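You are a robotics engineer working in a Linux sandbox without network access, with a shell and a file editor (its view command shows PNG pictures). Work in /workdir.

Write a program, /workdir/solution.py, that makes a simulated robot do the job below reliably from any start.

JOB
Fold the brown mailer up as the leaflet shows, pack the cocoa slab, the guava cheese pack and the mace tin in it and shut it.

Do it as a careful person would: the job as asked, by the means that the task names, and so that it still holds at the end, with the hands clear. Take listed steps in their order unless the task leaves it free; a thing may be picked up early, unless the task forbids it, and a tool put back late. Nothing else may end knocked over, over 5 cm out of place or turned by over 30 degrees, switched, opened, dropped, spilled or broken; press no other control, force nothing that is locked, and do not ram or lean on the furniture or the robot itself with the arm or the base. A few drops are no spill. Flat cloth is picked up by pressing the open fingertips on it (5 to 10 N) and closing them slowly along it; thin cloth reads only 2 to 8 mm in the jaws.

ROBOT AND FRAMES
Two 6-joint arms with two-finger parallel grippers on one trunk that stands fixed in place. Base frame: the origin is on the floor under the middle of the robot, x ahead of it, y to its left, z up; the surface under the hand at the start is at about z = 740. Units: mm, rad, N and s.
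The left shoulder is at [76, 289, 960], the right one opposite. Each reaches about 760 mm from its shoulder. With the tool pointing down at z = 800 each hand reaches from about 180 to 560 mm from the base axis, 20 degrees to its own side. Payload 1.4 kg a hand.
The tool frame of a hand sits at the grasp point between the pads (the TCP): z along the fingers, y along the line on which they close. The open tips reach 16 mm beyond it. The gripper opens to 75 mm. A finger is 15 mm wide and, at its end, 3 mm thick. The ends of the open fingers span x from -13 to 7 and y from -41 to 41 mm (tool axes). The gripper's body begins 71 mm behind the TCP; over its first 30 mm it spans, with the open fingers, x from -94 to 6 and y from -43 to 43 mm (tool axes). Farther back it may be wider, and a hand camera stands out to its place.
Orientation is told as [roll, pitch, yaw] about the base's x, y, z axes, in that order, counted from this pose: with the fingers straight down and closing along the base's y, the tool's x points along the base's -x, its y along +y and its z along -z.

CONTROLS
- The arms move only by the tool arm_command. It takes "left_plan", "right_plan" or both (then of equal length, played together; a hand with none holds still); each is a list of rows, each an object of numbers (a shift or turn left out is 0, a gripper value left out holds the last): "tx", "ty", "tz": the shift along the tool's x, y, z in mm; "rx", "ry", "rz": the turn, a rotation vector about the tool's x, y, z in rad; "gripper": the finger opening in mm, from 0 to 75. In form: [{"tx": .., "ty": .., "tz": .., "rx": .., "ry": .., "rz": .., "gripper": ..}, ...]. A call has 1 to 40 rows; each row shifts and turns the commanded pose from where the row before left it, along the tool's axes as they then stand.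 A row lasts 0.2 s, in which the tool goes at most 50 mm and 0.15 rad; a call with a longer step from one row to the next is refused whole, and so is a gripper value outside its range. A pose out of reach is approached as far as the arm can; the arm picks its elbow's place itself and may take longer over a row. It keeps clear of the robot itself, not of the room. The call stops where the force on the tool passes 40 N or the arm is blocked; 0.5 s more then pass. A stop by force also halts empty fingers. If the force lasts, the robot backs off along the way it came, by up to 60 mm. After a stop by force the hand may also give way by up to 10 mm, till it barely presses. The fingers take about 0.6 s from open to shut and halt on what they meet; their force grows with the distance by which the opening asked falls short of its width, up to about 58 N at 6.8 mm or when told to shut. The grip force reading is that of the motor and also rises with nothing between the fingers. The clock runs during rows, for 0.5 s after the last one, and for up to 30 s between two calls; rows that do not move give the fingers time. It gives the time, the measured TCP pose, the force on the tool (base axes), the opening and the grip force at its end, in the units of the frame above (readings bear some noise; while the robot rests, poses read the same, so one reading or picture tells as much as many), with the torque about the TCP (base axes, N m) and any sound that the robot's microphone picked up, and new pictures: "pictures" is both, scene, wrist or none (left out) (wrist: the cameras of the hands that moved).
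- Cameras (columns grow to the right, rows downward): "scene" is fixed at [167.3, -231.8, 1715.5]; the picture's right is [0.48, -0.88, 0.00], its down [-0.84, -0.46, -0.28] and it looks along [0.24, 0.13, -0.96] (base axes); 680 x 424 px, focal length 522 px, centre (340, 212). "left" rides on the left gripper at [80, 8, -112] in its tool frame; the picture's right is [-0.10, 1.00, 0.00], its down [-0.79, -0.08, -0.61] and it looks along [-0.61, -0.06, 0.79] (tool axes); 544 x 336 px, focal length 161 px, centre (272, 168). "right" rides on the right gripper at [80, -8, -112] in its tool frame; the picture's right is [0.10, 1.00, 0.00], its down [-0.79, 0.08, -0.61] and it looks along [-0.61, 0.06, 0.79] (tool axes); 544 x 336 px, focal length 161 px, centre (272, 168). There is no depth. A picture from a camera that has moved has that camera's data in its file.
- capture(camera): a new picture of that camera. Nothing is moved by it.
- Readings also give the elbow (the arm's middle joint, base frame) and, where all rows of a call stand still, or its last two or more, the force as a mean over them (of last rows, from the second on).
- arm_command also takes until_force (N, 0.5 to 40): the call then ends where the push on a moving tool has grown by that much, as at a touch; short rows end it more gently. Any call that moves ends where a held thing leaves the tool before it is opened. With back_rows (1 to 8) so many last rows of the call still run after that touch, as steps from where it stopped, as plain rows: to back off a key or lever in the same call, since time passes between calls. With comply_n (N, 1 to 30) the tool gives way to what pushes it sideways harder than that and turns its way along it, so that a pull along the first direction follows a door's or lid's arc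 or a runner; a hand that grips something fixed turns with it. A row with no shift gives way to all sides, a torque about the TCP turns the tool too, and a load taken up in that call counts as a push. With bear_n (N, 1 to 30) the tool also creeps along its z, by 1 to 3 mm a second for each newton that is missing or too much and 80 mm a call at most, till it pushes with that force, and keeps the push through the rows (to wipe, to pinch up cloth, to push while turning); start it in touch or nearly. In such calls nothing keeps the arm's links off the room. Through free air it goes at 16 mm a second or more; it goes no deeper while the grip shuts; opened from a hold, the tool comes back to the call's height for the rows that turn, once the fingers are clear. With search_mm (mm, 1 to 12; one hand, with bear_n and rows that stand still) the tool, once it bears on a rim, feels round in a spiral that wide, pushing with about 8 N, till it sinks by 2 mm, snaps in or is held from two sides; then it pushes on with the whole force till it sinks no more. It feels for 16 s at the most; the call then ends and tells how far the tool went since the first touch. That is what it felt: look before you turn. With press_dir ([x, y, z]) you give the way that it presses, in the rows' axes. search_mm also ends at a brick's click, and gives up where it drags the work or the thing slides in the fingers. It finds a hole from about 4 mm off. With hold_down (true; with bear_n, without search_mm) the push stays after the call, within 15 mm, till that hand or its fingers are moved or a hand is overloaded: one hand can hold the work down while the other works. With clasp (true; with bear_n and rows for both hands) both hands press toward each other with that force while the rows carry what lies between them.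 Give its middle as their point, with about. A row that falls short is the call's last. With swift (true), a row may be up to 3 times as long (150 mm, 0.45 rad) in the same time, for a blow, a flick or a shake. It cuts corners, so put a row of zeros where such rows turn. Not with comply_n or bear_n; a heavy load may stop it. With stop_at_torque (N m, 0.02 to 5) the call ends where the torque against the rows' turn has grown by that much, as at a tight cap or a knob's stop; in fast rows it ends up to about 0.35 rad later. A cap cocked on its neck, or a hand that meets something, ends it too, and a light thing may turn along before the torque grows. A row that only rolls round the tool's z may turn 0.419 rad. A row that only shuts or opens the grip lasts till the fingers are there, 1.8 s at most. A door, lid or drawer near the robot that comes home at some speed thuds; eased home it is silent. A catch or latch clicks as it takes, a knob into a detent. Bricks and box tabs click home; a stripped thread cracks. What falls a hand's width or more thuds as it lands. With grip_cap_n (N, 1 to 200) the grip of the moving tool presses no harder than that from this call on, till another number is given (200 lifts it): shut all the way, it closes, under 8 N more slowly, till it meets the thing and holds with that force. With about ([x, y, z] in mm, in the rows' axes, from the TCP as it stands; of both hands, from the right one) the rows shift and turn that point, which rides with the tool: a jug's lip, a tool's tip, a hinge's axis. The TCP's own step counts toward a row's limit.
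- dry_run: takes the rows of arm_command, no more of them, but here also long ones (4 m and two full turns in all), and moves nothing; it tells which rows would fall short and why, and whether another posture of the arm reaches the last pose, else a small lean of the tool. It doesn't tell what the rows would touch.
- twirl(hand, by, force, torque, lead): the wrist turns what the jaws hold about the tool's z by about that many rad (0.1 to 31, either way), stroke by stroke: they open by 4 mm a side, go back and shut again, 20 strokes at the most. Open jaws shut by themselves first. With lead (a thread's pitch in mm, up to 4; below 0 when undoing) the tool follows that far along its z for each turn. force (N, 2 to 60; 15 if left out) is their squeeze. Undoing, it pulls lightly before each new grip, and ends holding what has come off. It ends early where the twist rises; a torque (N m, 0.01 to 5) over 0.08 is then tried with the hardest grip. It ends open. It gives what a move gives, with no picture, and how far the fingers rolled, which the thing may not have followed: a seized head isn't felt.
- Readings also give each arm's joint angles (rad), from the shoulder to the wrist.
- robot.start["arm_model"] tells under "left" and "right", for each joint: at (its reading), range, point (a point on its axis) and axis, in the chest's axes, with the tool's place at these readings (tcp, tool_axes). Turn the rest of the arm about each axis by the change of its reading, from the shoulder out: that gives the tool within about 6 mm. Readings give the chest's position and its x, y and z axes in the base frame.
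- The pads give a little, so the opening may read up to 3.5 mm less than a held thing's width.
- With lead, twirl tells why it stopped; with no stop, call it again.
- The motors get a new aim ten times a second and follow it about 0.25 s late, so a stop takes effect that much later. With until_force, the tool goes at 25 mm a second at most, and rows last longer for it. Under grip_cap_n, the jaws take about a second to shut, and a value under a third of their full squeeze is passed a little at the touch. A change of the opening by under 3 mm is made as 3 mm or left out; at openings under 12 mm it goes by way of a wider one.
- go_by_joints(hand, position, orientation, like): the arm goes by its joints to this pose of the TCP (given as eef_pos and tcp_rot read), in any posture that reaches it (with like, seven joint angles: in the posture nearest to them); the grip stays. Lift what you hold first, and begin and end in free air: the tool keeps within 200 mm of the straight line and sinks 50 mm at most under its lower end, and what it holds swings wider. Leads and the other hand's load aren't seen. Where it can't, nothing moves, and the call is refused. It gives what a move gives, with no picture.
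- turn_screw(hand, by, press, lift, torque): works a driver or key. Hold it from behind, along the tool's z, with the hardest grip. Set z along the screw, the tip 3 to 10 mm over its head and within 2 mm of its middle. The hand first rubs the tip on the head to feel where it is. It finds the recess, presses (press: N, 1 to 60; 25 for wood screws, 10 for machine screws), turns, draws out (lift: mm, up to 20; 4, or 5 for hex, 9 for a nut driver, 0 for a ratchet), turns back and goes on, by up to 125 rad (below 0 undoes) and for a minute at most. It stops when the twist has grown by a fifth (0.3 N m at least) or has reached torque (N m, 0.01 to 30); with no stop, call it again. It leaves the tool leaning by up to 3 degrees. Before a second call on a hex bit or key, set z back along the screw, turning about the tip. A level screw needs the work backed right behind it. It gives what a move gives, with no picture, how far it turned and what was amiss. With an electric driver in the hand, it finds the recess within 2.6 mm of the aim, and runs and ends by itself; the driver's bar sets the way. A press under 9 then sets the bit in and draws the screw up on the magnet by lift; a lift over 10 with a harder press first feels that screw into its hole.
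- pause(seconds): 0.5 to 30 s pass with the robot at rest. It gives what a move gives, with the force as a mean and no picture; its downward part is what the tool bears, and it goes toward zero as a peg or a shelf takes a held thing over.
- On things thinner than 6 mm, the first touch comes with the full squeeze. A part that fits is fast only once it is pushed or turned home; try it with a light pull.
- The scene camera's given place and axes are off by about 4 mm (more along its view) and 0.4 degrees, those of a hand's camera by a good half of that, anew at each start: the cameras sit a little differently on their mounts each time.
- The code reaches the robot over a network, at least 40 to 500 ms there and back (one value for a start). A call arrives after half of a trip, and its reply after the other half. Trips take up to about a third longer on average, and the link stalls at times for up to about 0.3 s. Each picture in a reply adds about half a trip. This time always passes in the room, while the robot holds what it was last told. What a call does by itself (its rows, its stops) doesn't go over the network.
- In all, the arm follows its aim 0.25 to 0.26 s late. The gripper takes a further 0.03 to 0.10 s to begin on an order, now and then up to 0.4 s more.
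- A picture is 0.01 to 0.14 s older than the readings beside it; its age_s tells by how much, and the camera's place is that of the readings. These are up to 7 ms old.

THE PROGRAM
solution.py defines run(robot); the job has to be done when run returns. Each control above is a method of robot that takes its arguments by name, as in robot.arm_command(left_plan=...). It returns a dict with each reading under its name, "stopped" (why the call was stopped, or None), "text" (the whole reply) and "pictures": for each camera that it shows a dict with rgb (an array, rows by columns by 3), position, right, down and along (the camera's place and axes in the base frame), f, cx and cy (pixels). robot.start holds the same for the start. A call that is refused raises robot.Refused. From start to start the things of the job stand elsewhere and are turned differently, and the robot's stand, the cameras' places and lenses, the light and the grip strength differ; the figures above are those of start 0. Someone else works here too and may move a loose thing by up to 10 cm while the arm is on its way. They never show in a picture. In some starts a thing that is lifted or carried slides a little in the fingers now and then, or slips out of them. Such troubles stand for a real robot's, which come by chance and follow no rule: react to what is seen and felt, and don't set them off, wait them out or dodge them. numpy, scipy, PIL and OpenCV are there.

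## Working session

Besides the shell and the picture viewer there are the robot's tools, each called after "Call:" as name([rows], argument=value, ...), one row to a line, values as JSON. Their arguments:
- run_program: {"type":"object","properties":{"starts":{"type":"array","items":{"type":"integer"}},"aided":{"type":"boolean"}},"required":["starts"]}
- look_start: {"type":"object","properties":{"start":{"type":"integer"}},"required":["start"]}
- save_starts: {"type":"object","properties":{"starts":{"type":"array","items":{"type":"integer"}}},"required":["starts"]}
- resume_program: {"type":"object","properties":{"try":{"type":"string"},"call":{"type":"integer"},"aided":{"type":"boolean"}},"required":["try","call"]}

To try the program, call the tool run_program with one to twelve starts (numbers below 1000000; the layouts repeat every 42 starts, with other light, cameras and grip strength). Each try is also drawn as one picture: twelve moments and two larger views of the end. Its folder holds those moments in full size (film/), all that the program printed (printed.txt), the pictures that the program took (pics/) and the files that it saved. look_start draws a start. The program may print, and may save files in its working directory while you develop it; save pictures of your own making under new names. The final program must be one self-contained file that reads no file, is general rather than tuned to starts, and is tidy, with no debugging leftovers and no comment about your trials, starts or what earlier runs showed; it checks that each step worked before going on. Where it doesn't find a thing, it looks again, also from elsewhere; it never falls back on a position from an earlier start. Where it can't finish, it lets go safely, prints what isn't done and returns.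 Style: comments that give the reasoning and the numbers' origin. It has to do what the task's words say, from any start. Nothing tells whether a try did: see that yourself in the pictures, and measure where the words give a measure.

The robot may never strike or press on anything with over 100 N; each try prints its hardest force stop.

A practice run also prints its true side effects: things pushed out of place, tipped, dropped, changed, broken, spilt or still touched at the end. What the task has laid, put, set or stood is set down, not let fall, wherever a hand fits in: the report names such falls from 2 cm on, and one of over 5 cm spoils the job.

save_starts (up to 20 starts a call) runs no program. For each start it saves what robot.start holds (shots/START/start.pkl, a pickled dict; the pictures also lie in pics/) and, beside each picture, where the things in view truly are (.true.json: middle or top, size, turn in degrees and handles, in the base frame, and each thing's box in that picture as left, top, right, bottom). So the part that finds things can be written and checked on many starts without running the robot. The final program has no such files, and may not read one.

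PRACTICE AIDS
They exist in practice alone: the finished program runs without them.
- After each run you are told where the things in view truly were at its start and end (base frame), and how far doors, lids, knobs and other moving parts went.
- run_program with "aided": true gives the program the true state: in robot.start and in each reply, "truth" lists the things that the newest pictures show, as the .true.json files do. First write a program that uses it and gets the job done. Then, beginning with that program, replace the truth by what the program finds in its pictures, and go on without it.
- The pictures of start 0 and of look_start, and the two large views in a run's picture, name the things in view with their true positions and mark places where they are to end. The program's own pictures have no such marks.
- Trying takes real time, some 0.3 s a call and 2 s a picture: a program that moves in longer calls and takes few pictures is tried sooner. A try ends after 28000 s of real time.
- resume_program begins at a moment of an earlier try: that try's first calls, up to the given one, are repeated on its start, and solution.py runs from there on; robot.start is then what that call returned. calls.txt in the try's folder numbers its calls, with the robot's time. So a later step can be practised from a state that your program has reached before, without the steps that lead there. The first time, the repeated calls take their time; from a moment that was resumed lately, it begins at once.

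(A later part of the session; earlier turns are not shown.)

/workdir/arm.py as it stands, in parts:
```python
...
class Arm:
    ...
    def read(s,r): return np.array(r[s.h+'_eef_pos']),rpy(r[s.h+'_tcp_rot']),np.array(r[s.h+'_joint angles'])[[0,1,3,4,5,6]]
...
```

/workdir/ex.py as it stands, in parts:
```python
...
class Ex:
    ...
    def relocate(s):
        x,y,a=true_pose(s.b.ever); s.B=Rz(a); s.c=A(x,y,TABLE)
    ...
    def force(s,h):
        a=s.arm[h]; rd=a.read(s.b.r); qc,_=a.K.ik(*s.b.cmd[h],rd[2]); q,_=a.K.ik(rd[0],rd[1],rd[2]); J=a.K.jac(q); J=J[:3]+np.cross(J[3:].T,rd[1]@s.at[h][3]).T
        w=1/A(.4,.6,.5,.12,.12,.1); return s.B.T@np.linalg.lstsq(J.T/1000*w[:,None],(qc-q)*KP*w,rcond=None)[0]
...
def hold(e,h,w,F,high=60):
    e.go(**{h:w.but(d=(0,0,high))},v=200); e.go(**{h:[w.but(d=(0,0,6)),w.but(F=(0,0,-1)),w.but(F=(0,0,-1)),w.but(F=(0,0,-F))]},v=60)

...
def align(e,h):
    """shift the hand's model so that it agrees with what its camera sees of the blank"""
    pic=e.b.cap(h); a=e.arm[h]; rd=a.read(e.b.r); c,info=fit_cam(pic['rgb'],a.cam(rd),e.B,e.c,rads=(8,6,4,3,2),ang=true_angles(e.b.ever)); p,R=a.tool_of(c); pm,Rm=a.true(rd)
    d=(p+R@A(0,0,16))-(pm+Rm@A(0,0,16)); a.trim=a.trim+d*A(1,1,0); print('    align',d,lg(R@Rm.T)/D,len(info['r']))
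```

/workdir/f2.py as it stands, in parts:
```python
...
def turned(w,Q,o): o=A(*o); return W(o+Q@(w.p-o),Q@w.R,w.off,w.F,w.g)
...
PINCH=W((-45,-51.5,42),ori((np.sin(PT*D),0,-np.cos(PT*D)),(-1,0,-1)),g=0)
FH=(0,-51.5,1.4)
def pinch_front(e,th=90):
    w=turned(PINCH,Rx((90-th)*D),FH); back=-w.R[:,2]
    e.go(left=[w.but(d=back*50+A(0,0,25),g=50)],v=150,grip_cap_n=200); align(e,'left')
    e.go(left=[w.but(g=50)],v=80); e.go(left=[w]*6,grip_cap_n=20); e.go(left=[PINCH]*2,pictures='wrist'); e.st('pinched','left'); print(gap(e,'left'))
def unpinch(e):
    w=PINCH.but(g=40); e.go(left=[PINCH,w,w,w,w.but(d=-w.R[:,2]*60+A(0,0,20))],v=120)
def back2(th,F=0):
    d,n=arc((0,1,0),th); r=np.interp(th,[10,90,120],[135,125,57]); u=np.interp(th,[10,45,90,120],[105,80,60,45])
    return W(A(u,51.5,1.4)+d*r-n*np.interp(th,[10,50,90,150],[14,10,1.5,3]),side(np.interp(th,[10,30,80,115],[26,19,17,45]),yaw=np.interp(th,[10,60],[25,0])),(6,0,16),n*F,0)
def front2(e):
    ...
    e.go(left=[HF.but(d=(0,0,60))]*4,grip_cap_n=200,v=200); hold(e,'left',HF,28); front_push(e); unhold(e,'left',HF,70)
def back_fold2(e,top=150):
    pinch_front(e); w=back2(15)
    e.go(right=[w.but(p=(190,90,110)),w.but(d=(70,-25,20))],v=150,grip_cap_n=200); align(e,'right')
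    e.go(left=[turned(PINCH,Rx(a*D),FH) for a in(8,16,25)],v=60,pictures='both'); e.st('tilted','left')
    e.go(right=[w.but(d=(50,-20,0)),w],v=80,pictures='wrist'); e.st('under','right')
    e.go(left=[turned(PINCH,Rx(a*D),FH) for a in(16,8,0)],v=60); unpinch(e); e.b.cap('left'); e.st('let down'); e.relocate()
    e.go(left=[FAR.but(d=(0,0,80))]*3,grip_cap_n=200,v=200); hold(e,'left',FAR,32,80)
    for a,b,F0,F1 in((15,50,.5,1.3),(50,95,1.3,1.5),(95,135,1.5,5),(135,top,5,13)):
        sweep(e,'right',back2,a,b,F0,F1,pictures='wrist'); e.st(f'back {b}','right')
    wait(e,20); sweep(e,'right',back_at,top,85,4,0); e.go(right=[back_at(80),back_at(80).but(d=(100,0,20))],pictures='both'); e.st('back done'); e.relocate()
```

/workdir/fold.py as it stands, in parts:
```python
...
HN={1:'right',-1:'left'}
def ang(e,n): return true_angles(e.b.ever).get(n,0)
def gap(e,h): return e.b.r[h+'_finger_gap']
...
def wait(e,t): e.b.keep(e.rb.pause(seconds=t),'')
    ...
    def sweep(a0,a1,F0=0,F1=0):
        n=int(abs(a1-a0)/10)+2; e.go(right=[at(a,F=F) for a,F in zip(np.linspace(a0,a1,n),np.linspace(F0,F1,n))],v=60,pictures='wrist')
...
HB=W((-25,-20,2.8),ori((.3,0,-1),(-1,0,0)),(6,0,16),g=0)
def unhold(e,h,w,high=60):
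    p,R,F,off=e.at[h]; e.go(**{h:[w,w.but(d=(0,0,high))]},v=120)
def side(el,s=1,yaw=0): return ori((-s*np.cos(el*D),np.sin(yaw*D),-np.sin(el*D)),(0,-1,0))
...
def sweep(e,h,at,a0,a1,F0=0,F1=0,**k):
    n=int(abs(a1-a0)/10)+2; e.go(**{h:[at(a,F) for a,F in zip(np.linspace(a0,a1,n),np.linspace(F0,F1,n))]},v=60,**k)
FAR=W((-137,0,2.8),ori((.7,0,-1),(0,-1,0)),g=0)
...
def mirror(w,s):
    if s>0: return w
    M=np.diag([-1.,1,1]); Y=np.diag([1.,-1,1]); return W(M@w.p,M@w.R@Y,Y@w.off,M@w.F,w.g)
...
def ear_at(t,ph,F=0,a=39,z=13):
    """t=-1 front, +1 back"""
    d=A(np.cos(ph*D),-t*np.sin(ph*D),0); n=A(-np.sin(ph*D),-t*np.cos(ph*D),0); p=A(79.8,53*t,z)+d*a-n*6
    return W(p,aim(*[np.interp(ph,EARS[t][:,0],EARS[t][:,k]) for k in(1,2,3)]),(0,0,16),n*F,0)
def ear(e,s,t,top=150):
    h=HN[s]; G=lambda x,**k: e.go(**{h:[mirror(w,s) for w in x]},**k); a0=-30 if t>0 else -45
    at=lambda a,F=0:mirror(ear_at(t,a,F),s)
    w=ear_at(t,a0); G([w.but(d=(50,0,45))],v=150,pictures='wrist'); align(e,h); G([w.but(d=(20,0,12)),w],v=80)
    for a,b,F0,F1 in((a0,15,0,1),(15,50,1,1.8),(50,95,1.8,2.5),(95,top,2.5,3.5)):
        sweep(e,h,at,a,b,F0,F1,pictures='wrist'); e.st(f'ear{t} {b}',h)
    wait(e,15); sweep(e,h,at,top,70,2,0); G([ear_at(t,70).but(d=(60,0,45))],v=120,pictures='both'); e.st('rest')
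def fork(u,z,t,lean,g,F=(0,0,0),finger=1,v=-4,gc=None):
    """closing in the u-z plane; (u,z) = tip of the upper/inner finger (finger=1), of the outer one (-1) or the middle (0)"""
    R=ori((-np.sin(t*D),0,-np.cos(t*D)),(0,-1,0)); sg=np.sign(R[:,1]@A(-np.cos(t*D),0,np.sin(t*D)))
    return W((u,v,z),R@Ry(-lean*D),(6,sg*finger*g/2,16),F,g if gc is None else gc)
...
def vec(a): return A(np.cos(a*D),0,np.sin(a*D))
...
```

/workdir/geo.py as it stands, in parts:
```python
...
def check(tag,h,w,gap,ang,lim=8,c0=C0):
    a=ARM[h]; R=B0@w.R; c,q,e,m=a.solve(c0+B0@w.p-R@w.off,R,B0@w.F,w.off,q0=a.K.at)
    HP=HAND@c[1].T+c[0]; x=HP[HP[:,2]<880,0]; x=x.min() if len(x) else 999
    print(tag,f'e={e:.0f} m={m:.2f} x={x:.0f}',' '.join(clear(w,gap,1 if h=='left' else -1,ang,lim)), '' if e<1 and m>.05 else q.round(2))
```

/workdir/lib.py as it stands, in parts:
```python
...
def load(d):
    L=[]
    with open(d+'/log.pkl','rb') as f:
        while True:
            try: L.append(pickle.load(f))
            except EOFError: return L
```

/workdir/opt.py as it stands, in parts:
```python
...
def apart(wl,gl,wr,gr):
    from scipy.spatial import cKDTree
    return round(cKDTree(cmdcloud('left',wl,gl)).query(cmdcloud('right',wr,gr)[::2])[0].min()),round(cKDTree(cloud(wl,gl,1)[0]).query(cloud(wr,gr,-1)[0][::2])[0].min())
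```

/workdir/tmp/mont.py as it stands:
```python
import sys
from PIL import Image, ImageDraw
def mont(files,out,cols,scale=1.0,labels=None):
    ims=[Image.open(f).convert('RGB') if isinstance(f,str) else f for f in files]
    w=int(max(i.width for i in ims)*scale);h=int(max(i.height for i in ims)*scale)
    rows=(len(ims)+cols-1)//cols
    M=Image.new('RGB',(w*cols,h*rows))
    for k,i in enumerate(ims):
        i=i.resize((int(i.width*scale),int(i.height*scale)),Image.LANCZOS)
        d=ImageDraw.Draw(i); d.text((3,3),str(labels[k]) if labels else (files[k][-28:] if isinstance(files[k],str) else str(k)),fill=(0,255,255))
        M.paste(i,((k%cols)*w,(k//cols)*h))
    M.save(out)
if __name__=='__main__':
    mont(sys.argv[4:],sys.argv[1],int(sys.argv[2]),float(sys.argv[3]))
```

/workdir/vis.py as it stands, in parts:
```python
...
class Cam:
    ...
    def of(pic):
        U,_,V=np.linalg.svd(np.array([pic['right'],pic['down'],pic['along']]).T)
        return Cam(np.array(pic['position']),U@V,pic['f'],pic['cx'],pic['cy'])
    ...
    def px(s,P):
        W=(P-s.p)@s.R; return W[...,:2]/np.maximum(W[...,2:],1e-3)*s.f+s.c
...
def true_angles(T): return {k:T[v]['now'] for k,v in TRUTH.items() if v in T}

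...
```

```bash
cd /workdir && python3 - <<'E'
s=open('f2.py').read()
s=s.replace("def back_fold2(e,top=150):\n    pinch_front(e); w=back2(15)","def tilt(a): return turned(PINCH,Ry(-a*D),(-128,0,0))\ndef back_fold2(e,top=150):\n    w=back2(15)")
s=s.replace("e.go(left=[turned(PINCH,Rx(a*D),FH) for a in(8,16,25)],v=60,pictures='both')","e.go(left=[tilt(5),tilt(11)],v=60,pictures='both')")
s=s.replace("e.go(left=[turned(PINCH,Rx(a*D),FH) for a in(16,8,0)],v=60); unpinch(e); e.b.cap('left'); e.st('let down'); e.relocate()","e.go(left=[tilt(5),tilt(0)],v=60); unpinch(e); e.b.cap('left'); e.b.cap('right'); e.st('let down'); e.relocate(); assert ang(e,'back')>3 or e.b.ever['brown mailer']['tilt']")
s+='''
V=5
def lift2(a,F=0):
    r=np.interp(a,[2,20,50,94],[104,106,100,100]); p=A(83.3,0,1.4)+r*vec(a)
    return fork(p[0],p[2],np.interp(a,[2,30,94],[55,55,45]),np.interp(a,[5,50],[0,LEAN]),np.interp(a,[32,80],[0,45]),vec(a+90)*F,v=V)
def turn2(b,F=0):
    p=A(83.3,0,66.4)+np.interp(b,[100,145],[35,36])*vec(b)
    return fork(p[0],p[2],45,LEAN,45,vec(b+90)*F,v=V)
def swing(t,z=55,g=45,F=(0,0,0),gc=None): return fork(85.5,z,t,LEAN,g,F,finger=-1,v=V,gc=gc)
def roll2(e,s):
    h=HN[s]; G=lambda x,**k: e.go(**{h:[mirror(w,s) for w in x]},**k); c='RL'[s<0]
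    def S(t):
        a=true_angles(e.b.ever); m=e.b.ever['brown mailer']; print(t,[a[k+c] for k in('outer','top','inner','fear','bear','wing')],a['front'],a['back'],m['centre'],m['yaw'],gap(e,h),e.b.r[h+'_gripper_force'],e.tip(h),e.force(h),[l for l in e.b.r['text'].split('\\n') if 'click' in l or 'sound' in l],e.b.r['stopped'] or '')
    for a,b,F0,F1 in((6,60,0,1.2),(60,94,1.2,1.4)):
        n=10; G([lift2(x,F) for x,F in zip(np.linspace(a,b,n),np.linspace(F0,F1,n))],v=60,pictures='wrist'); S(f'lift {b}')
    G([turn2(x,3) for x in(105,118,132,145)],v=40,pictures='wrist'); S('turn145')
    G([swing(30,F=(-2,0,-2.5)),swing(20,F=(-1,0,-3))],v=40,pictures='wrist'); S('t20')
    G([swing(10,F=(0,0,-3)),swing(0,F=(0,0,-3))],v=40,pictures='wrist'); S('t0')
    G([swing(0,38,F=(0,0,-2.5)),swing(0,22,F=(0,0,-2))],v=40,pictures='wrist'); S('down')
    G([swing(0,20,g,(0,0,-1),0) for g in(40,33,26,20,15,11,10,10,10,10,10,10)],v=60,pictures='wrist',grip_cap_n=20); S('squeezed')
    G([swing(0,20,10,(0,0,-1),0)]*4,pictures='wrist',grip_cap_n=35); S('harder')
    G([swing(0,20,g,gc=30) for g in(15,25,30,30,30)],v=60,pictures='wrist'); S('open')
def under_side(e):
    w=lift2(6); e.go(right=[w.but(d=(65,0,50))],v=150,pictures='wrist'); align(e,'right'); e.go(left=[tilt(4),tilt(8)],v=60,pictures='both'); e.st('tilted')
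    e.go(right=[w.but(d=(60,0,0)),w],v=80); e.go(left=[tilt(4),tilt(0),PINCH.but(F=(0,0,-8))],v=60,pictures='both'); e.st('down'); e.relocate()
'''
open('f2.py','w').write(s)
E
cat > tmp/c15.py <<'E'
import sys; sys.path.insert(0,'/workdir')
from opt import *
from f2 import *
b={'front':91,'fearL':-26,'fearR':91,'back':85,'bearR':91}
check('tilt','left',tilt(11),3,{})
P=PINCH.but(F=(0,0,-8))
for a in (6,30,60,94): w=lift2(a,1); check(a,'right',w,w.g,{**b,'outerR':a}); print(apart(P,3,w,w.g))
for x in (105,145): w=turn2(x,3); check(x,'right',w,45,{**b,'outerR':90,'topR':x-90}); print(apart(P,3,w,w.g))
for t,z,i in((20,55,0),(0,55,18),(0,22,50)): w=swing(t,z,F=(0,0,-3)); check((t,z),'right',w,45,{**b,'outerR':90,'topR':88,'innerR':i}); print(apart(P,3,w,w.g))
for t in(1,-1):
  for ph in(-30,50,100,150): w=ear_at(t,ph,3); print('ear',t,ph,apart(P,3,w,0))
check('pre','right',lift2(6).but(d=(65,0,50)),0,b);check('pre','right',lift2(6).but(d=(60,0,0)),0,b); check('b15','right',back2(15),0,{'back':15}); check('b15','right',back2(15).but(d=(50,-20,0)),0,{})
E
python3 tmp/c15.py
cat > solution.py <<'E'
import sys; sys.path.insert(0,'/workdir')
from f2 import *
def run(robot):
    e=Ex(robot,34); back_fold2(e)
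E
```

```text
tilt e=0 m=0.53 x=271  
6 e=0 m=0.56 x=277 innerR/tip:0 innerR/finger:1 
(257, 236)
30 e=0 m=0.58 x=236 innerR/tip:0 innerR/finger:0 
(230, 220)
60 e=0 m=0.24 x=218 innerR/tip:0 innerR/finger:0 
(183, 182)
94 e=0 m=0.31 x=216 innerR/tip:0 innerR/finger:3 
(127, 125)
105 e=0 m=0.31 x=212 innerR/tip:0 innerR/finger:4 
(119, 124)
145 e=0 m=0.33 x=208 bearR/tip:6 outerR/tip:1 outerR/finger:7 innerR/tip:0 innerR/finger:8 
(115, 108)
(20, 55) e=0 m=0.55 x=207 bearR/tip:6 outerR/tip:1 outerR/finger:4 topR/tip:6 topR/finger:6 innerR/tip:1 
(95, 80)
(0, 55) e=0 m=0.79 x=209 bearR/tip:6 outerR/tip:1 outerR/finger:1 topR/tip:2 topR/finger:2 innerR/tip:0 innerR/finger:6 
(68, 53)
(0, 22) e=0 m=0.76 x=209 fearR/tip:5 fearR/finger:5 bearR/tip:5 bearR/finger:5 outerR/tip:1 outerR/finger:1 topR/finger:2 topR/body:8 innerR/tip:0 innerR/finger:2 innerR/body:8 
(69, 53)
ear 1 -30 (214, 196)
ear 1 50 (178, 167)
ear 1 100 (150, 134)
ear 1 150 (111, 113)
ear -1 -30 (173, 152)
ear -1 50 (160, 151)
ear -1 100 (127, 127)
ear -1 150 (83, 74)
pre e=0 m=0.58 x=277  
pre e=0 m=0.61 x=277  
b15 e=0 m=0.56 x=419 wingR/tip:4 wingR/finger:0 
b15 e=0 m=0.48 x=399  
```

Call:
resume_program(try="052_start34", call=42, aided=true)

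```text
start 34: the program crashed; ended at 111 s after 8 calls; force stops 0; side effects: none; picture: runs/053_start34/film.png
truly, at the start (base frame, mm): brown mailer middle [341.0, 49.0, 741.0], turned -81.0 degrees; cocoa slab middle [543.0, 255.0, 748.0], turned -61.0 degrees; brown mailer inside top [345.0, 50.0, 743.0], turned -81.0 degrees; guava cheese pack middle [552.0, 411.0, 748.0], turned -31.0 degrees; mace tin middle [595.0, -233.0, 748.0], turned -163.0 degrees; brown mailer right wall top middle [365.0, -101.0, 741.0], turned to -0.0 degrees (shut 90.0, open 0.0); brown mailer right outer wall middle [359.0, -65.0, 741.0], turned to -0.0 degrees (shut 90.0, open 0.0); brown mailer right front ear middle [276.0, -65.0, 741.0], turned to -0.0 degrees (shut 90.0, open 0.0); brown mailer right inner wall middle [370.0, -135.0, 741.0], turned to -0.0 degrees (shut 90.0, open 0.0); brown mailer right back ear middle [439.0, -39.0, 741.0], turned to 0.0 degrees (shut 90.0, open 0.0); brown mailer front wall middle [259.0, 36.0, 741.0], turned to 0.0 degrees (shut 90.0, open 0.0); brown mailer left inner wall middle [313.0, 234.0, 741.0], turned to -0.0 degrees (shut 90.0, open 0.0); brown mailer left wall top middle [318.0, 199.0, 741.0], turned to -0.0 degrees (shut 90.0, open 0.0); brown mailer left outer wall middle [324.0, 164.0, 741.0], turned to -0.0 degrees (shut 90.0, open 0.0); brown mailer back wall middle [425.0, 62.0, 741.0], turned to -0.0 degrees (shut 90.0, open 0.0); brown mailer left front ear middle [244.0, 138.0, 741.0], turned to -0.0 degrees (shut 90.0, open 0.0)
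truly, at the end (base frame, mm): brown mailer middle [371.0, 12.0, 742.0], turned -87.0 degrees; cocoa slab middle [543.0, 255.0, 748.0], turned -61.0 degrees; brown mailer inside top [375.0, 13.0, 743.0], turned -87.0 degrees; guava cheese pack middle [552.0, 411.0, 748.0], turned -31.0 degrees; mace tin middle [595.0, -233.0, 748.0], turned -163.0 degrees; brown mailer right lid wing middle [541.0, -75.0, 742.0], turned to 0.4 degrees (shut 90.0, open 0.0); brown mailer left front ear middle [303.0, 109.0, 772.0], turned to -29.3 degrees (shut 90.0, open 0.0); brown mailer right back ear middle [458.0, -86.0, 742.0], turned to 0.9 degrees (shut 90.0, open 0.0); brown mailer lid middle [537.0, 21.0, 742.0], turned to 0.0 degrees (shut 90.0, open 0.0); brown mailer left outer wall middle [365.0, 128.0, 742.0], turned to -0.1 degrees (shut 90.0, open 0.0); brown mailer front wall middle [319.0, 10.0, 774.0], turned to 89.5 degrees (shut 90.0, open 0.0); brown mailer tuck flap middle [616.0, 24.0, 742.0], turned to -0.0 degrees (shut 90.0, open 0.0); brown mailer left inner wall middle [362.0, 199.0, 743.0], turned to 1.1 degrees (shut 90.0, open 0.0); brown mailer back wall middle [455.0, 17.0, 742.0], turned to -0.1 degrees (shut 90.0, open 0.0); brown mailer left back ear middle [448.0, 119.0, 742.0], turned to 1.4 degrees (shut 90.0, open 0.0); brown mailer right outer wall middle [376.0, -103.0, 742.0], turned to 0.6 degrees (shut 90.0, open 0.0)
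truly, parts that move: brown mailer right wall top turns from 90 (shut) to 0 (open) degrees: -0 at the start, -0 to 0.1 on the way, 0.1 at the end; brown mailer right outer wall turns from 90 (shut) to 0 (open) degrees: -0 at the start, -0 to 0.6 on the way, 0.6 at the end; brown mailer right front ear turns from 90 (shut) to 0 (open) degrees: -0 at the start, -53.3 to -0 on the way, -29.3 at the end; brown mailer right inner wall turns from 90 (shut) to 0 (open) degrees: -0 at the start, -0 to -0 on the way, -0 at the end; brown mailer right back ear turns from 90 (shut) to 0 (open) degrees: 0 at the start, 0 to 0.9 on the way, 0.9 at the end; brown mailer front wall turns from 90 (shut) to 0 (open) degrees: 0 at the start, 0 to 153.4 on the way, 89.5 at the end; brown mailer left inner wall turns from 90 (shut) to 0 (open) degrees: -0 at the start, -0 to 1.1 on the way, 1.1 at the end; brown mailer left wall top turns from 90 (shut) to 0 (open) degrees: -0 at the start, -0 to 2.4 on the way, 1 at the end
    align [ 0.6 -0.9  1.9] [ 0.6 -0.2 -0.1] 109
tilted front=90 fearR=-29 fearL=-29 bearL=1 outerL=5 topL=2 | [367, 15, 763] -87 10 l[-55.1 -51.4  55.9]F[-0.8 -0.2  1.7]
under front=90 fearR=-29 fearL=-29 bearL=1 outerL=2 topL=2 | [369, 28, 753] -85 5 r[103.4 184.5  28.4]F[-1.2  0.7 -0.8]
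let down front=90 bearR=1 outerR=1 fearL=-29 bearL=1 topL=1 | [371, 12, 742] -87 
Traceback (most recent call last):
  File "solution.py", line 4, in run
    e=Ex(robot,34); back_fold2(e)
                    ~~~~~~~~~~^^^
  File "/workdir/f2.py", line 27, in back_fold2
    e.go(left=[tilt(5),tilt(0)],v=60); unpinch(e); e.b.cap('left'); e.b.cap('right'); e.st('let down'); e.relocate(); assert ang(e,'back')>3 or e.b.ever['brown mailer']['tilt']
                                                                                                                             ^^^^^^^^^^^^^^^^^^^^^^^^^^^^^^^^^^^^^^^^^^^^^^^^^^^
AssertionError
```

```bash
cd /workdir && ls runs/053_start34/pics; cat tmp/last.sh; tmp/last.sh 6 3 0.8
```

```text
057_left.json
057_left.png
060_right.json
060_right.png
061_left.json
061_left.png
061_scene.json
061_scene.png
062_right.json
062_right.png
065_left.json
065_left.png
067_right.json
067_right.png
#!/bin/bash
# usage: last.sh N COLS SCALE [glob]
cd /workdir; d=$(ls -d runs/* | sort -t/ -k2 -n | tail -1); echo $d; python3 tmp/mont.py tmp/m.png $2 $3 $(ls $d/pics/*${4}.png | tail -$1)
runs/053_start34
```

View /workdir/tmp/m.png

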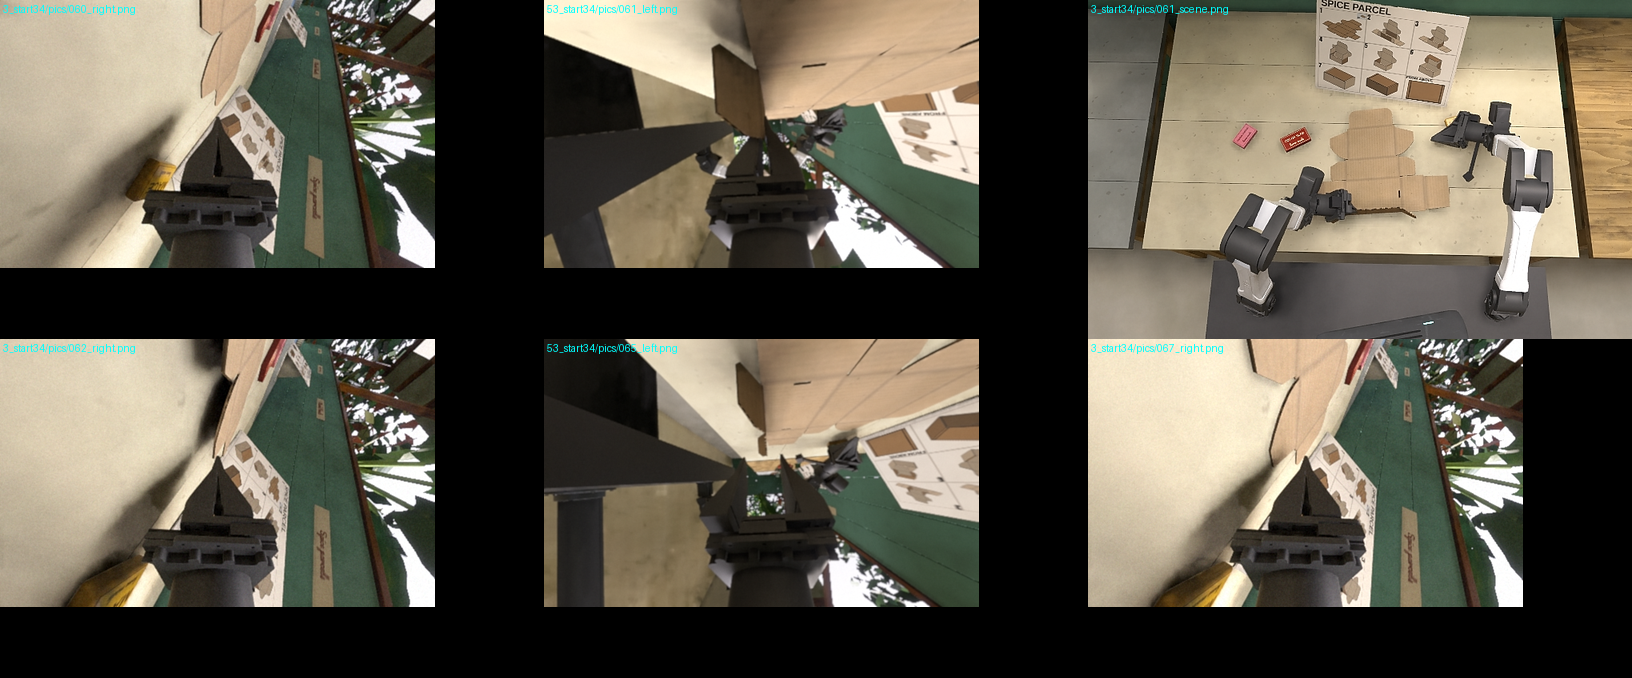

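```bash
cd /workdir && python3 - <<'E'
s=open('f2.py').read()
s=s.replace("""    w=back2(15)
""","""    w=W((103,186,4),side(35,yaw=20),(6,0,16),g=0)
""")
s=s.replace("w.but(d=(70,-25,20))","w.but(d=(60,-20,35))").replace("tilt(5),tilt(11)","tilt(6),tilt(13)")
s=s.replace("e.go(right=[w.but(d=(50,-20,0)),w],v=80,pictures='wrist'); e.st('under','right')","e.go(right=[w.but(d=(50,-15,0)),w],v=80,pictures='wrist'); e.st('under','right')")
s=s.replace("e.go(left=[tilt(5),tilt(0)],v=60); unpinch(e)","e.go(left=[tilt(6),tilt(0)],right=[w,back2(12)],v=60); unpinch(e)").replace("((15,50,.5,1.3)","((12,50,.5,1.3)").replace("[10,30,80,115],[26,19,17,45]","[10,30,80,115],[28,19,17,45]")
open('f2.py','w').write(s)
E
```

```text
(no output)
```

Call:
resume_program(try="052_start34", call=42, aided=true)

```text
start 34: the program ran to its end; ended at 156 s after 18 calls; force stops 1, the hardest at 40 N; side effects: spice mailer left side is still touched; picture: runs/054_start34/film.png
truly, at the start (base frame, mm): brown mailer middle [341.0, 49.0, 741.0], turned -81.0 degrees; cocoa slab middle [543.0, 255.0, 748.0], turned -61.0 degrees; brown mailer inside top [345.0, 50.0, 743.0], turned -81.0 degrees; guava cheese pack middle [552.0, 411.0, 748.0], turned -31.0 degrees; mace tin middle [595.0, -233.0, 748.0], turned -163.0 degrees; brown mailer right wall top middle [365.0, -101.0, 741.0], turned to -0.0 degrees (shut 90.0, open 0.0); brown mailer right outer wall middle [359.0, -65.0, 741.0], turned to -0.0 degrees (shut 90.0, open 0.0); brown mailer right front ear middle [276.0, -65.0, 741.0], turned to -0.0 degrees (shut 90.0, open 0.0); brown mailer right inner wall middle [370.0, -135.0, 741.0], turned to -0.0 degrees (shut 90.0, open 0.0); brown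 mailer right back ear middle [439.0, -39.0, 741.0], turned to 0.0 degrees (shut 90.0, open 0.0); brown mailer front wall middle [259.0, 36.0, 741.0], turned to 0.0 degrees (shut 90.0, open 0.0); brown mailer left inner wall middle [313.0, 234.0, 741.0], turned to -0.0 degrees (shut 90.0, open 0.0); brown mailer left wall top middle [318.0, 199.0, 741.0], turned to -0.0 degrees (shut 90.0, open 0.0); brown mailer left outer wall middle [324.0, 164.0, 741.0], turned to -0.0 degrees (shut 90.0, open 0.0); brown mailer back wall middle [425.0, 62.0, 741.0], turned to -0.0 degrees (shut 90.0, open 0.0); brown mailer left front ear middle [244.0, 138.0, 741.0], turned to -0.0 degrees (shut 90.0, open 0.0)
truly, at the end (base frame, mm): brown mailer middle [366.0, 19.0, 741.0], turned -86.0 degrees; cocoa slab middle [543.0, 255.0, 748.0], turned -61.0 degrees; brown mailer inside top [370.0, 19.0, 743.0], turned -86.0 degrees; guava cheese pack middle [552.0, 411.0, 748.0], turned -31.0 degrees; mace tin middle [595.0, -233.0, 748.0], turned -163.0 degrees; brown mailer left wall top middle [357.0, 170.0, 742.0], turned to 1.1 degrees (shut 90.0, open 0.0); brown mailer left outer wall middle [359.0, 134.0, 741.0], turned to -0.0 degrees (shut 90.0, open 0.0); brown mailer left inner wall middle [354.0, 205.0, 743.0], turned to 1.2 degrees (shut 90.0, open 0.0); brown mailer left front ear middle [298.0, 114.0, 773.0], turned to -29.6 degrees (shut 90.0, open 0.0); brown mailer left back ear middle [442.0, 126.0, 742.0], turned to 2.2 degrees (shut 90.0, open 0.0); brown mailer right back ear middle [454.0, -79.0, 742.0], turned to 0.3 degrees (shut 90.0, open 0.0); brown mailer right inner wall middle [377.0, -168.0, 742.0], turned to 0.7 degrees (shut 90.0, open 0.0);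 brown mailer right wall top middle [375.0, -133.0, 742.0], turned to 0.4 degrees (shut 90.0, open 0.0); brown mailer right outer wall middle [373.0, -97.0, 742.0], turned to 0.1 degrees (shut 90.0, open 0.0); brown mailer front wall middle [315.0, 15.0, 774.0], turned to 91.7 degrees (shut 90.0, open 0.0); brown mailer right lid wing middle [538.0, -67.0, 742.0], turned to 0.8 degrees (shut 90.0, open 0.0)
truly, parts that move: brown mailer right wall top turns from 90 (shut) to 0 (open) degrees: -0 at the start, -0 to 0.4 on the way, 0.4 at the end; brown mailer right outer wall turns from 90 (shut) to 0 (open) degrees: -0 at the start, -0.3 to 0.1 on the way, 0.1 at the end; brown mailer right front ear turns from 90 (shut) to 0 (open) degrees: -0 at the start, -29.3 to -0 on the way, -29.1 at the end; brown mailer right inner wall turns from 90 (shut) to 0 (open) degrees: -0 at the start, -0 to 0.7 on the way, 0.7 at the end; brown mailer right back ear turns from 90 (shut) to 0 (open) degrees: 0 at the start, -0.3 to 0.3 on the way, 0.3 at the end; brown mailer front wall turns from 90 (shut) to 0 (open) degrees: 0 at the start, 0 to 99.9 on the way, 91.7 at the end; brown mailer left inner wall turns from 90 (shut) to 0 (open) degrees: -0 at the start, -0 to 2.3 on the way, 1.2 at the end; brown mailer left wall top turns from 90 (shut) to 0 (open) degrees: -0 at the start, -0 to 3.4 on the way, 1.1 at the end
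    align [ 0.2 -0.8  1.6] [ 0.5 -0.1 -0.2] 119
tilted front=89 fearR=-29 fearL=-29 bearL=1 outerL=6 topL=3 innerL=2 | [368, 16, 768] -87 12 l[-57.  -50.8  59.5]F[-0.3 -0.1  1.3]
under front=89 fearL=-29 bearL=1 outerL=6 topL=3 innerL=2 | [368, 16, 768] -87 12 r[103.1 184.8   7.1]F[-0.8  1.  -0.3]
let down front=92 back=0 wingR=3 fearL=-29 bearL=1 outerL=1 topL=1 innerL=1 | [367, 18, 748] -86 6
back 50 front=100 back=10 lid=5 wingR=10 fearL=-30 bearL=13 outerL=16 topL=3 innerL=1 | [366, 24, 773] -86 19 r[ 82.4 144.1  87. ]F[-0.9 -2.   1.6]
RESYNC  right stopped in row 6 (left hand): the force on the tool passed its limit at 40 N (the readings are from after the stop); the commanded pose is now the measured one []
back 95 front=92 wingR=1 fearL=-30 bearL=2 outerL=3 topL=1 innerL=1 wingL=1 | [366, 18, 742] -86  r[ 72.8 114.1 106.1]F[0. 0. 0.]
back 135 front=92 fearR=-29 innerR=1 fearL=-30 bearL=2 topL=1 innerL=1 | [366, 18, 742] -86  r[ 54.3 -16.   26.9]F[-0.7  0.1 -0.3]
back 150 front=92 fearR=-29 innerR=1 fearL=-30 bearL=2 topL=1 innerL=1 | [366, 18, 741] -86  r[ 64.3 -41.6   3.6]F[-1.5 -1.4 -5.7]
back done front=92 innerR=1 wingR=1 fearL=-30 bearL=2 topL=1 innerL=1 | [366, 19, 742] -86
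```

```bash
cd /workdir && python3 - <<'E'
s=open('f2.py').read()
a=s.index("    e.go(left=[FAR.but(d=(0,0,80))]*3"); b=s.index("    wait(e,20); sweep(e,'right',back_at,top")
s=s[:a]+"""    e.go(left=[HB.but(d=(0,0,80))]*3,grip_cap_n=200,v=200); hold(e,'left',HB,22,80)
    for a,b,F0,F1 in((12,50,.5,1.3),(50,92,1.3,1.5)):
        sweep(e,'right',back2,a,b,F0,F1,pictures='wrist'); e.st(f'back {b}','right')
    wait(e,6); sweep(e,'right',back2,92,55,1,.5); unhold(e,'left',HB,80); e.b.cap('left'); e.st('rest'); e.relocate(); hold(e,'left',FAR,26,80)
    for a,b,F0,F1 in((55,95,.5,1.5),(95,135,1.5,5),(135,top,5,13)):
        sweep(e,'right',back2,a,b,F0,F1,pictures='wrist'); e.st(f'back {b}','right')
"""+s[b:]
open('f2.py','w').write(s)
E
cat > tmp/c15.py <<'E'
import sys; sys.path.insert(0,'/workdir')
from opt import *
from f2 import *
b={'front':91,'fearL':-26,'fearR':-26}
for th in (12,50,70,92):
    w=back2(th,2); check(th,'left',HB,0,{**b,'back':th+5});print(apart(HB.but(F=(0,0,-22)),0,w,0))
E
python3 tmp/c15.py; cut -c1-110 runs/054_start34/calls.txt | sed -n 42,56p
```

```text
12 e=0 m=1.11 x=302 base/tip:0 front/finger:7 front/body:4 
(171, 139)
50 e=0 m=1.11 x=302 base/tip:0 front/finger:7 front/body:4 
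(153, 123)
70 e=0 m=1.11 x=302 base/tip:0 front/finger:7 front/body:4 
(117, 81)
92 e=0 m=1.11 x=302 base/tip:0 front/finger:7 front/body:4 
(73, 30)
42 99.5 s arm_command
43 104.0 s arm_command
44 104.1 s capture
45 105.2 s arm_command
46 107.3 s arm_command
47 108.5 s arm_command
48 111.0 s arm_command
49 111.1 s capture
50 111.2 s capture
51 114.9 s arm_command
52 115.7 s arm_command
53 120.3 s arm_command
54 123.0 s arm_command
55 124.7 s arm_command
56 128.4 s arm_command
```

```bash
cd /workdir && python3 - <<'E'
s=open('f2.py').read()
s=s.replace("assert ang(e,'back')>3 or e.b.ever['brown mailer']['tilt']\n","assert ang(e,'back')>3 or e.b.ever['brown mailer']['tilt']\ndef back_fold3(e,top=150):\n")
s=s.replace("PT=50\n","PT=50; HB=HB.but(p=(-25,-15,2.8))\n")
open('f2.py','w').write(s)
E
cat > solution.py <<'E'
import sys; sys.path.insert(0,'/workdir')
from f2 import *
def run(robot):
    e=Ex(robot,34); back_fold3(e); assert ang(e,'back')>70; ear(e,1,1); ear(e,1,-1)
E
```

```text
(no output)
```

Call:
resume_program(try="054_start34", call=50, aided=true)

```text
start 34: the program crashed; ended at 176 s after 17 calls; force stops 0; side effects: spice mailer left side is still touched; picture: runs/055_start34/film.png
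truly, at the start (base frame, mm): brown mailer middle [341.0, 49.0, 741.0], turned -81.0 degrees; cocoa slab middle [543.0, 255.0, 748.0], turned -61.0 degrees; brown mailer inside top [345.0, 50.0, 743.0], turned -81.0 degrees; guava cheese pack middle [552.0, 411.0, 748.0], turned -31.0 degrees; mace tin middle [595.0, -233.0, 748.0], turned -163.0 degrees; brown mailer right wall top middle [365.0, -101.0, 741.0], turned to -0.0 degrees (shut 90.0, open 0.0); brown mailer right outer wall middle [359.0, -65.0, 741.0], turned to -0.0 degrees (shut 90.0, open 0.0); brown mailer right front ear middle [276.0, -65.0, 741.0], turned to -0.0 degrees (shut 90.0, open 0.0); brown mailer right inner wall middle [370.0, -135.0, 741.0], turned to -0.0 degrees (shut 90.0, open 0.0); brown mailer right back ear middle [439.0, -39.0, 741.0], turned to 0.0 degrees (shut 90.0, open 0.0); brown mailer front wall middle [259.0, 36.0, 741.0], turned to 0.0 degrees (shut 90.0, open 0.0); brown mailer left inner wall middle [313.0, 234.0, 741.0], turned to -0.0 degrees (shut 90.0, open 0.0); brown mailer left wall top middle [318.0, 199.0, 741.0], turned to -0.0 degrees (shut 90.0, open 0.0); brown mailer left outer wall middle [324.0, 164.0, 741.0], turned to -0.0 degrees (shut 90.0, open 0.0); brown mailer back wall middle [425.0, 62.0, 741.0], turned to -0.0 degrees (shut 90.0, open 0.0); brown mailer left front ear middle [244.0, 138.0, 741.0], turned to -0.0 degrees (shut 90.0, open 0.0)
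truly, at the end (base frame, mm): brown mailer middle [368.0, 19.0, 741.0], turned -85.0 degrees; cocoa slab middle [543.0, 255.0, 748.0], turned -61.0 degrees; brown mailer inside top [372.0, 19.0, 743.0], turned -85.0 degrees; guava cheese pack middle [552.0, 411.0, 748.0], turned -31.0 degrees; mace tin middle [595.0, -233.0, 748.0], turned -163.0 degrees; brown mailer left wall top middle [356.0, 170.0, 742.0], turned to 1.2 degrees (shut 90.0, open 0.0); brown mailer left outer wall middle [359.0, 135.0, 741.0], turned to -0.0 degrees (shut 90.0, open 0.0); brown mailer left inner wall middle [353.0, 205.0, 743.0], turned to 1.2 degrees (shut 90.0, open 0.0); brown mailer left front ear middle [299.0, 113.0, 773.0], turned to -29.2 degrees (shut 90.0, open 0.0); brown mailer left back ear middle [442.0, 128.0, 743.0], turned to 1.3 degrees (shut 90.0, open 0.0); brown mailer right back ear middle [459.0, -76.0, 742.0], turned to 0.0 degrees (shut 90.0, open 0.0); brown mailer right inner wall middle [384.0, -167.0, 743.0], turned to 1.0 degrees (shut 90.0, open 0.0); brown mailer right wall top middle [381.0, -132.0, 742.0], turned to 1.0 degrees (shut 90.0, open 0.0); brown mailer right outer wall middle [378.0, -97.0, 742.0], turned to 0.1 degrees (shut 90.0, open 0.0); brown mailer right lid wing middle [541.0, -59.0, 757.0], turned to 32.7 degrees (shut 90.0, open 0.0); brown mailer front wall middle [318.0, 15.0, 774.0], turned to 91.5 degrees (shut 90.0, open 0.0)
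truly, parts that move: brown mailer right wall top turns from 90 (shut) to 0 (open) degrees: -0 at the start, -0 to 1.1 on the way, 1 at the end; brown mailer right outer wall turns from 90 (shut) to 0 (open) degrees: -0 at the start, -0.3 to 0.2 on the way, 0.1 at the end; brown mailer right front ear turns from 90 (shut) to 0 (open) degrees: -0 at the start, -29.3 to -0 on the way, -29.2 at the end; brown mailer right inner wall turns from 90 (shut) to 0 (open) degrees: -0 at the start, -0 to 1 on the way, 1 at the end; brown mailer right back ear turns from 90 (shut) to 0 (open) degrees: 0 at the start, 0 to 0 on the way, 0 at the end; brown mailer front wall turns from 90 (shut) to 0 (open) degrees: 0 at the start, 0 to 97.5 on the way, 91.5 at the end; brown mailer left inner wall turns from 90 (shut) to 0 (open) degrees: -0 at the start, -0 to 2.3 on the way, 1.2 at the end; brown mailer left wall top turns from 90 (shut) to 0 (open) degrees: -0 at the start, -0 to 2.7 on the way, 1.2 at the end
back 50 front=92 back=1 wingR=33 fearL=-29 bearL=1 outerL=1 innerL=1 | [369, 19, 741] -85  r[ 75.5 138.4  92.4]F[ 0.7 -0.6  1.3]
back 92 front=92 back=1 fearR=-29 topR=1 wingR=33 fearL=-29 bearL=1 outerL=1 innerL=1 | [369, 19, 741] -85  r[ 59.7  41.9 120.2]F[-0.8 -0.2 -0.5]
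rest front=92 back=1 fearR=-29 topR=1 wingR=33 fearL=-29 bearL=1 outerL=1 | [369, 19, 743] -85 1
back 95 front=92 back=1 fearR=-29 topR=1 fearL=-29 bearL=1 topL=1 innerL=1 | [368, 19, 741] -85  r[ 56.3  35.6 112.1]F[0.1 0.  0. ]
back 135 front=92 back=1 fearR=-29 topR=1 fearL=-29 bearL=1 topL=1 innerL=1 | [368, 19, 741] -85  r[ 53.2 -15.4  27.7]F[-0.4  0.  -0.3]
back 150 front=92 back=1 fearR=-29 topR=1 innerR=1 fearL=-29 bearL=1 innerL=1 | [368, 19, 741] -85  r[ 63.6 -43.    3.4]F[-0.9 -1.4 -4.9]
back done front=92 topR=1 innerR=1 wingR=33 fearL=-29 bearL=1 topL=1 innerL=1 | [368, 19, 741] -85 
Traceback (most recent call last):
  File "solution.py", line 4, in run
    e=Ex(robot,34); back_fold3(e); assert ang(e,'back')>70; ear(e,1,1); ear(e,1,-1)
                                          ^^^^^^^^^^^^^^^^
AssertionError
```

```bash
cd /workdir
cat > tmp/top.py <<'E'
import sys; sys.path.insert(0,'/workdir')
from vis import *
ims=[]
for s in map(int,sys.argv[1:]):
    st=pickle.load(open(f'/workdir/shots/{s}/start.pkl','rb')); pic=st['pictures']['scene']; c=Cam.of(pic)
    X,Y=np.meshgrid(np.arange(900,50,-4.),np.arange(650,-650,-4.),indexing='ij'); x=c.px(np.stack([X,Y,0*X+740],-1))
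    im=cv2.remap(pic['rgb'],x[...,0].astype('f4'),x[...,1].astype('f4'),cv2.INTER_LINEAR)
    for xx in(200,650,700): im[int((900-xx)/4),::3]=(0,255,255)
    for yy in(-400,0,400): im[::3,int((650-yy)/4)]=(0,255,255)
    cv2.putText(im,str(s),(3,14),0,.5,(255,255,0),2); ims.append(im)
while len(ims)%6: ims.append(ims[0]*0)
cv2.imwrite('/workdir/tmp/m.png',np.vstack([np.hstack(ims[i:i+6]) for i in range(0,len(ims),6)])[...,::-1])
E
python3 tmp/top.py $(seq 0 41)
```

```text
(no output)
```

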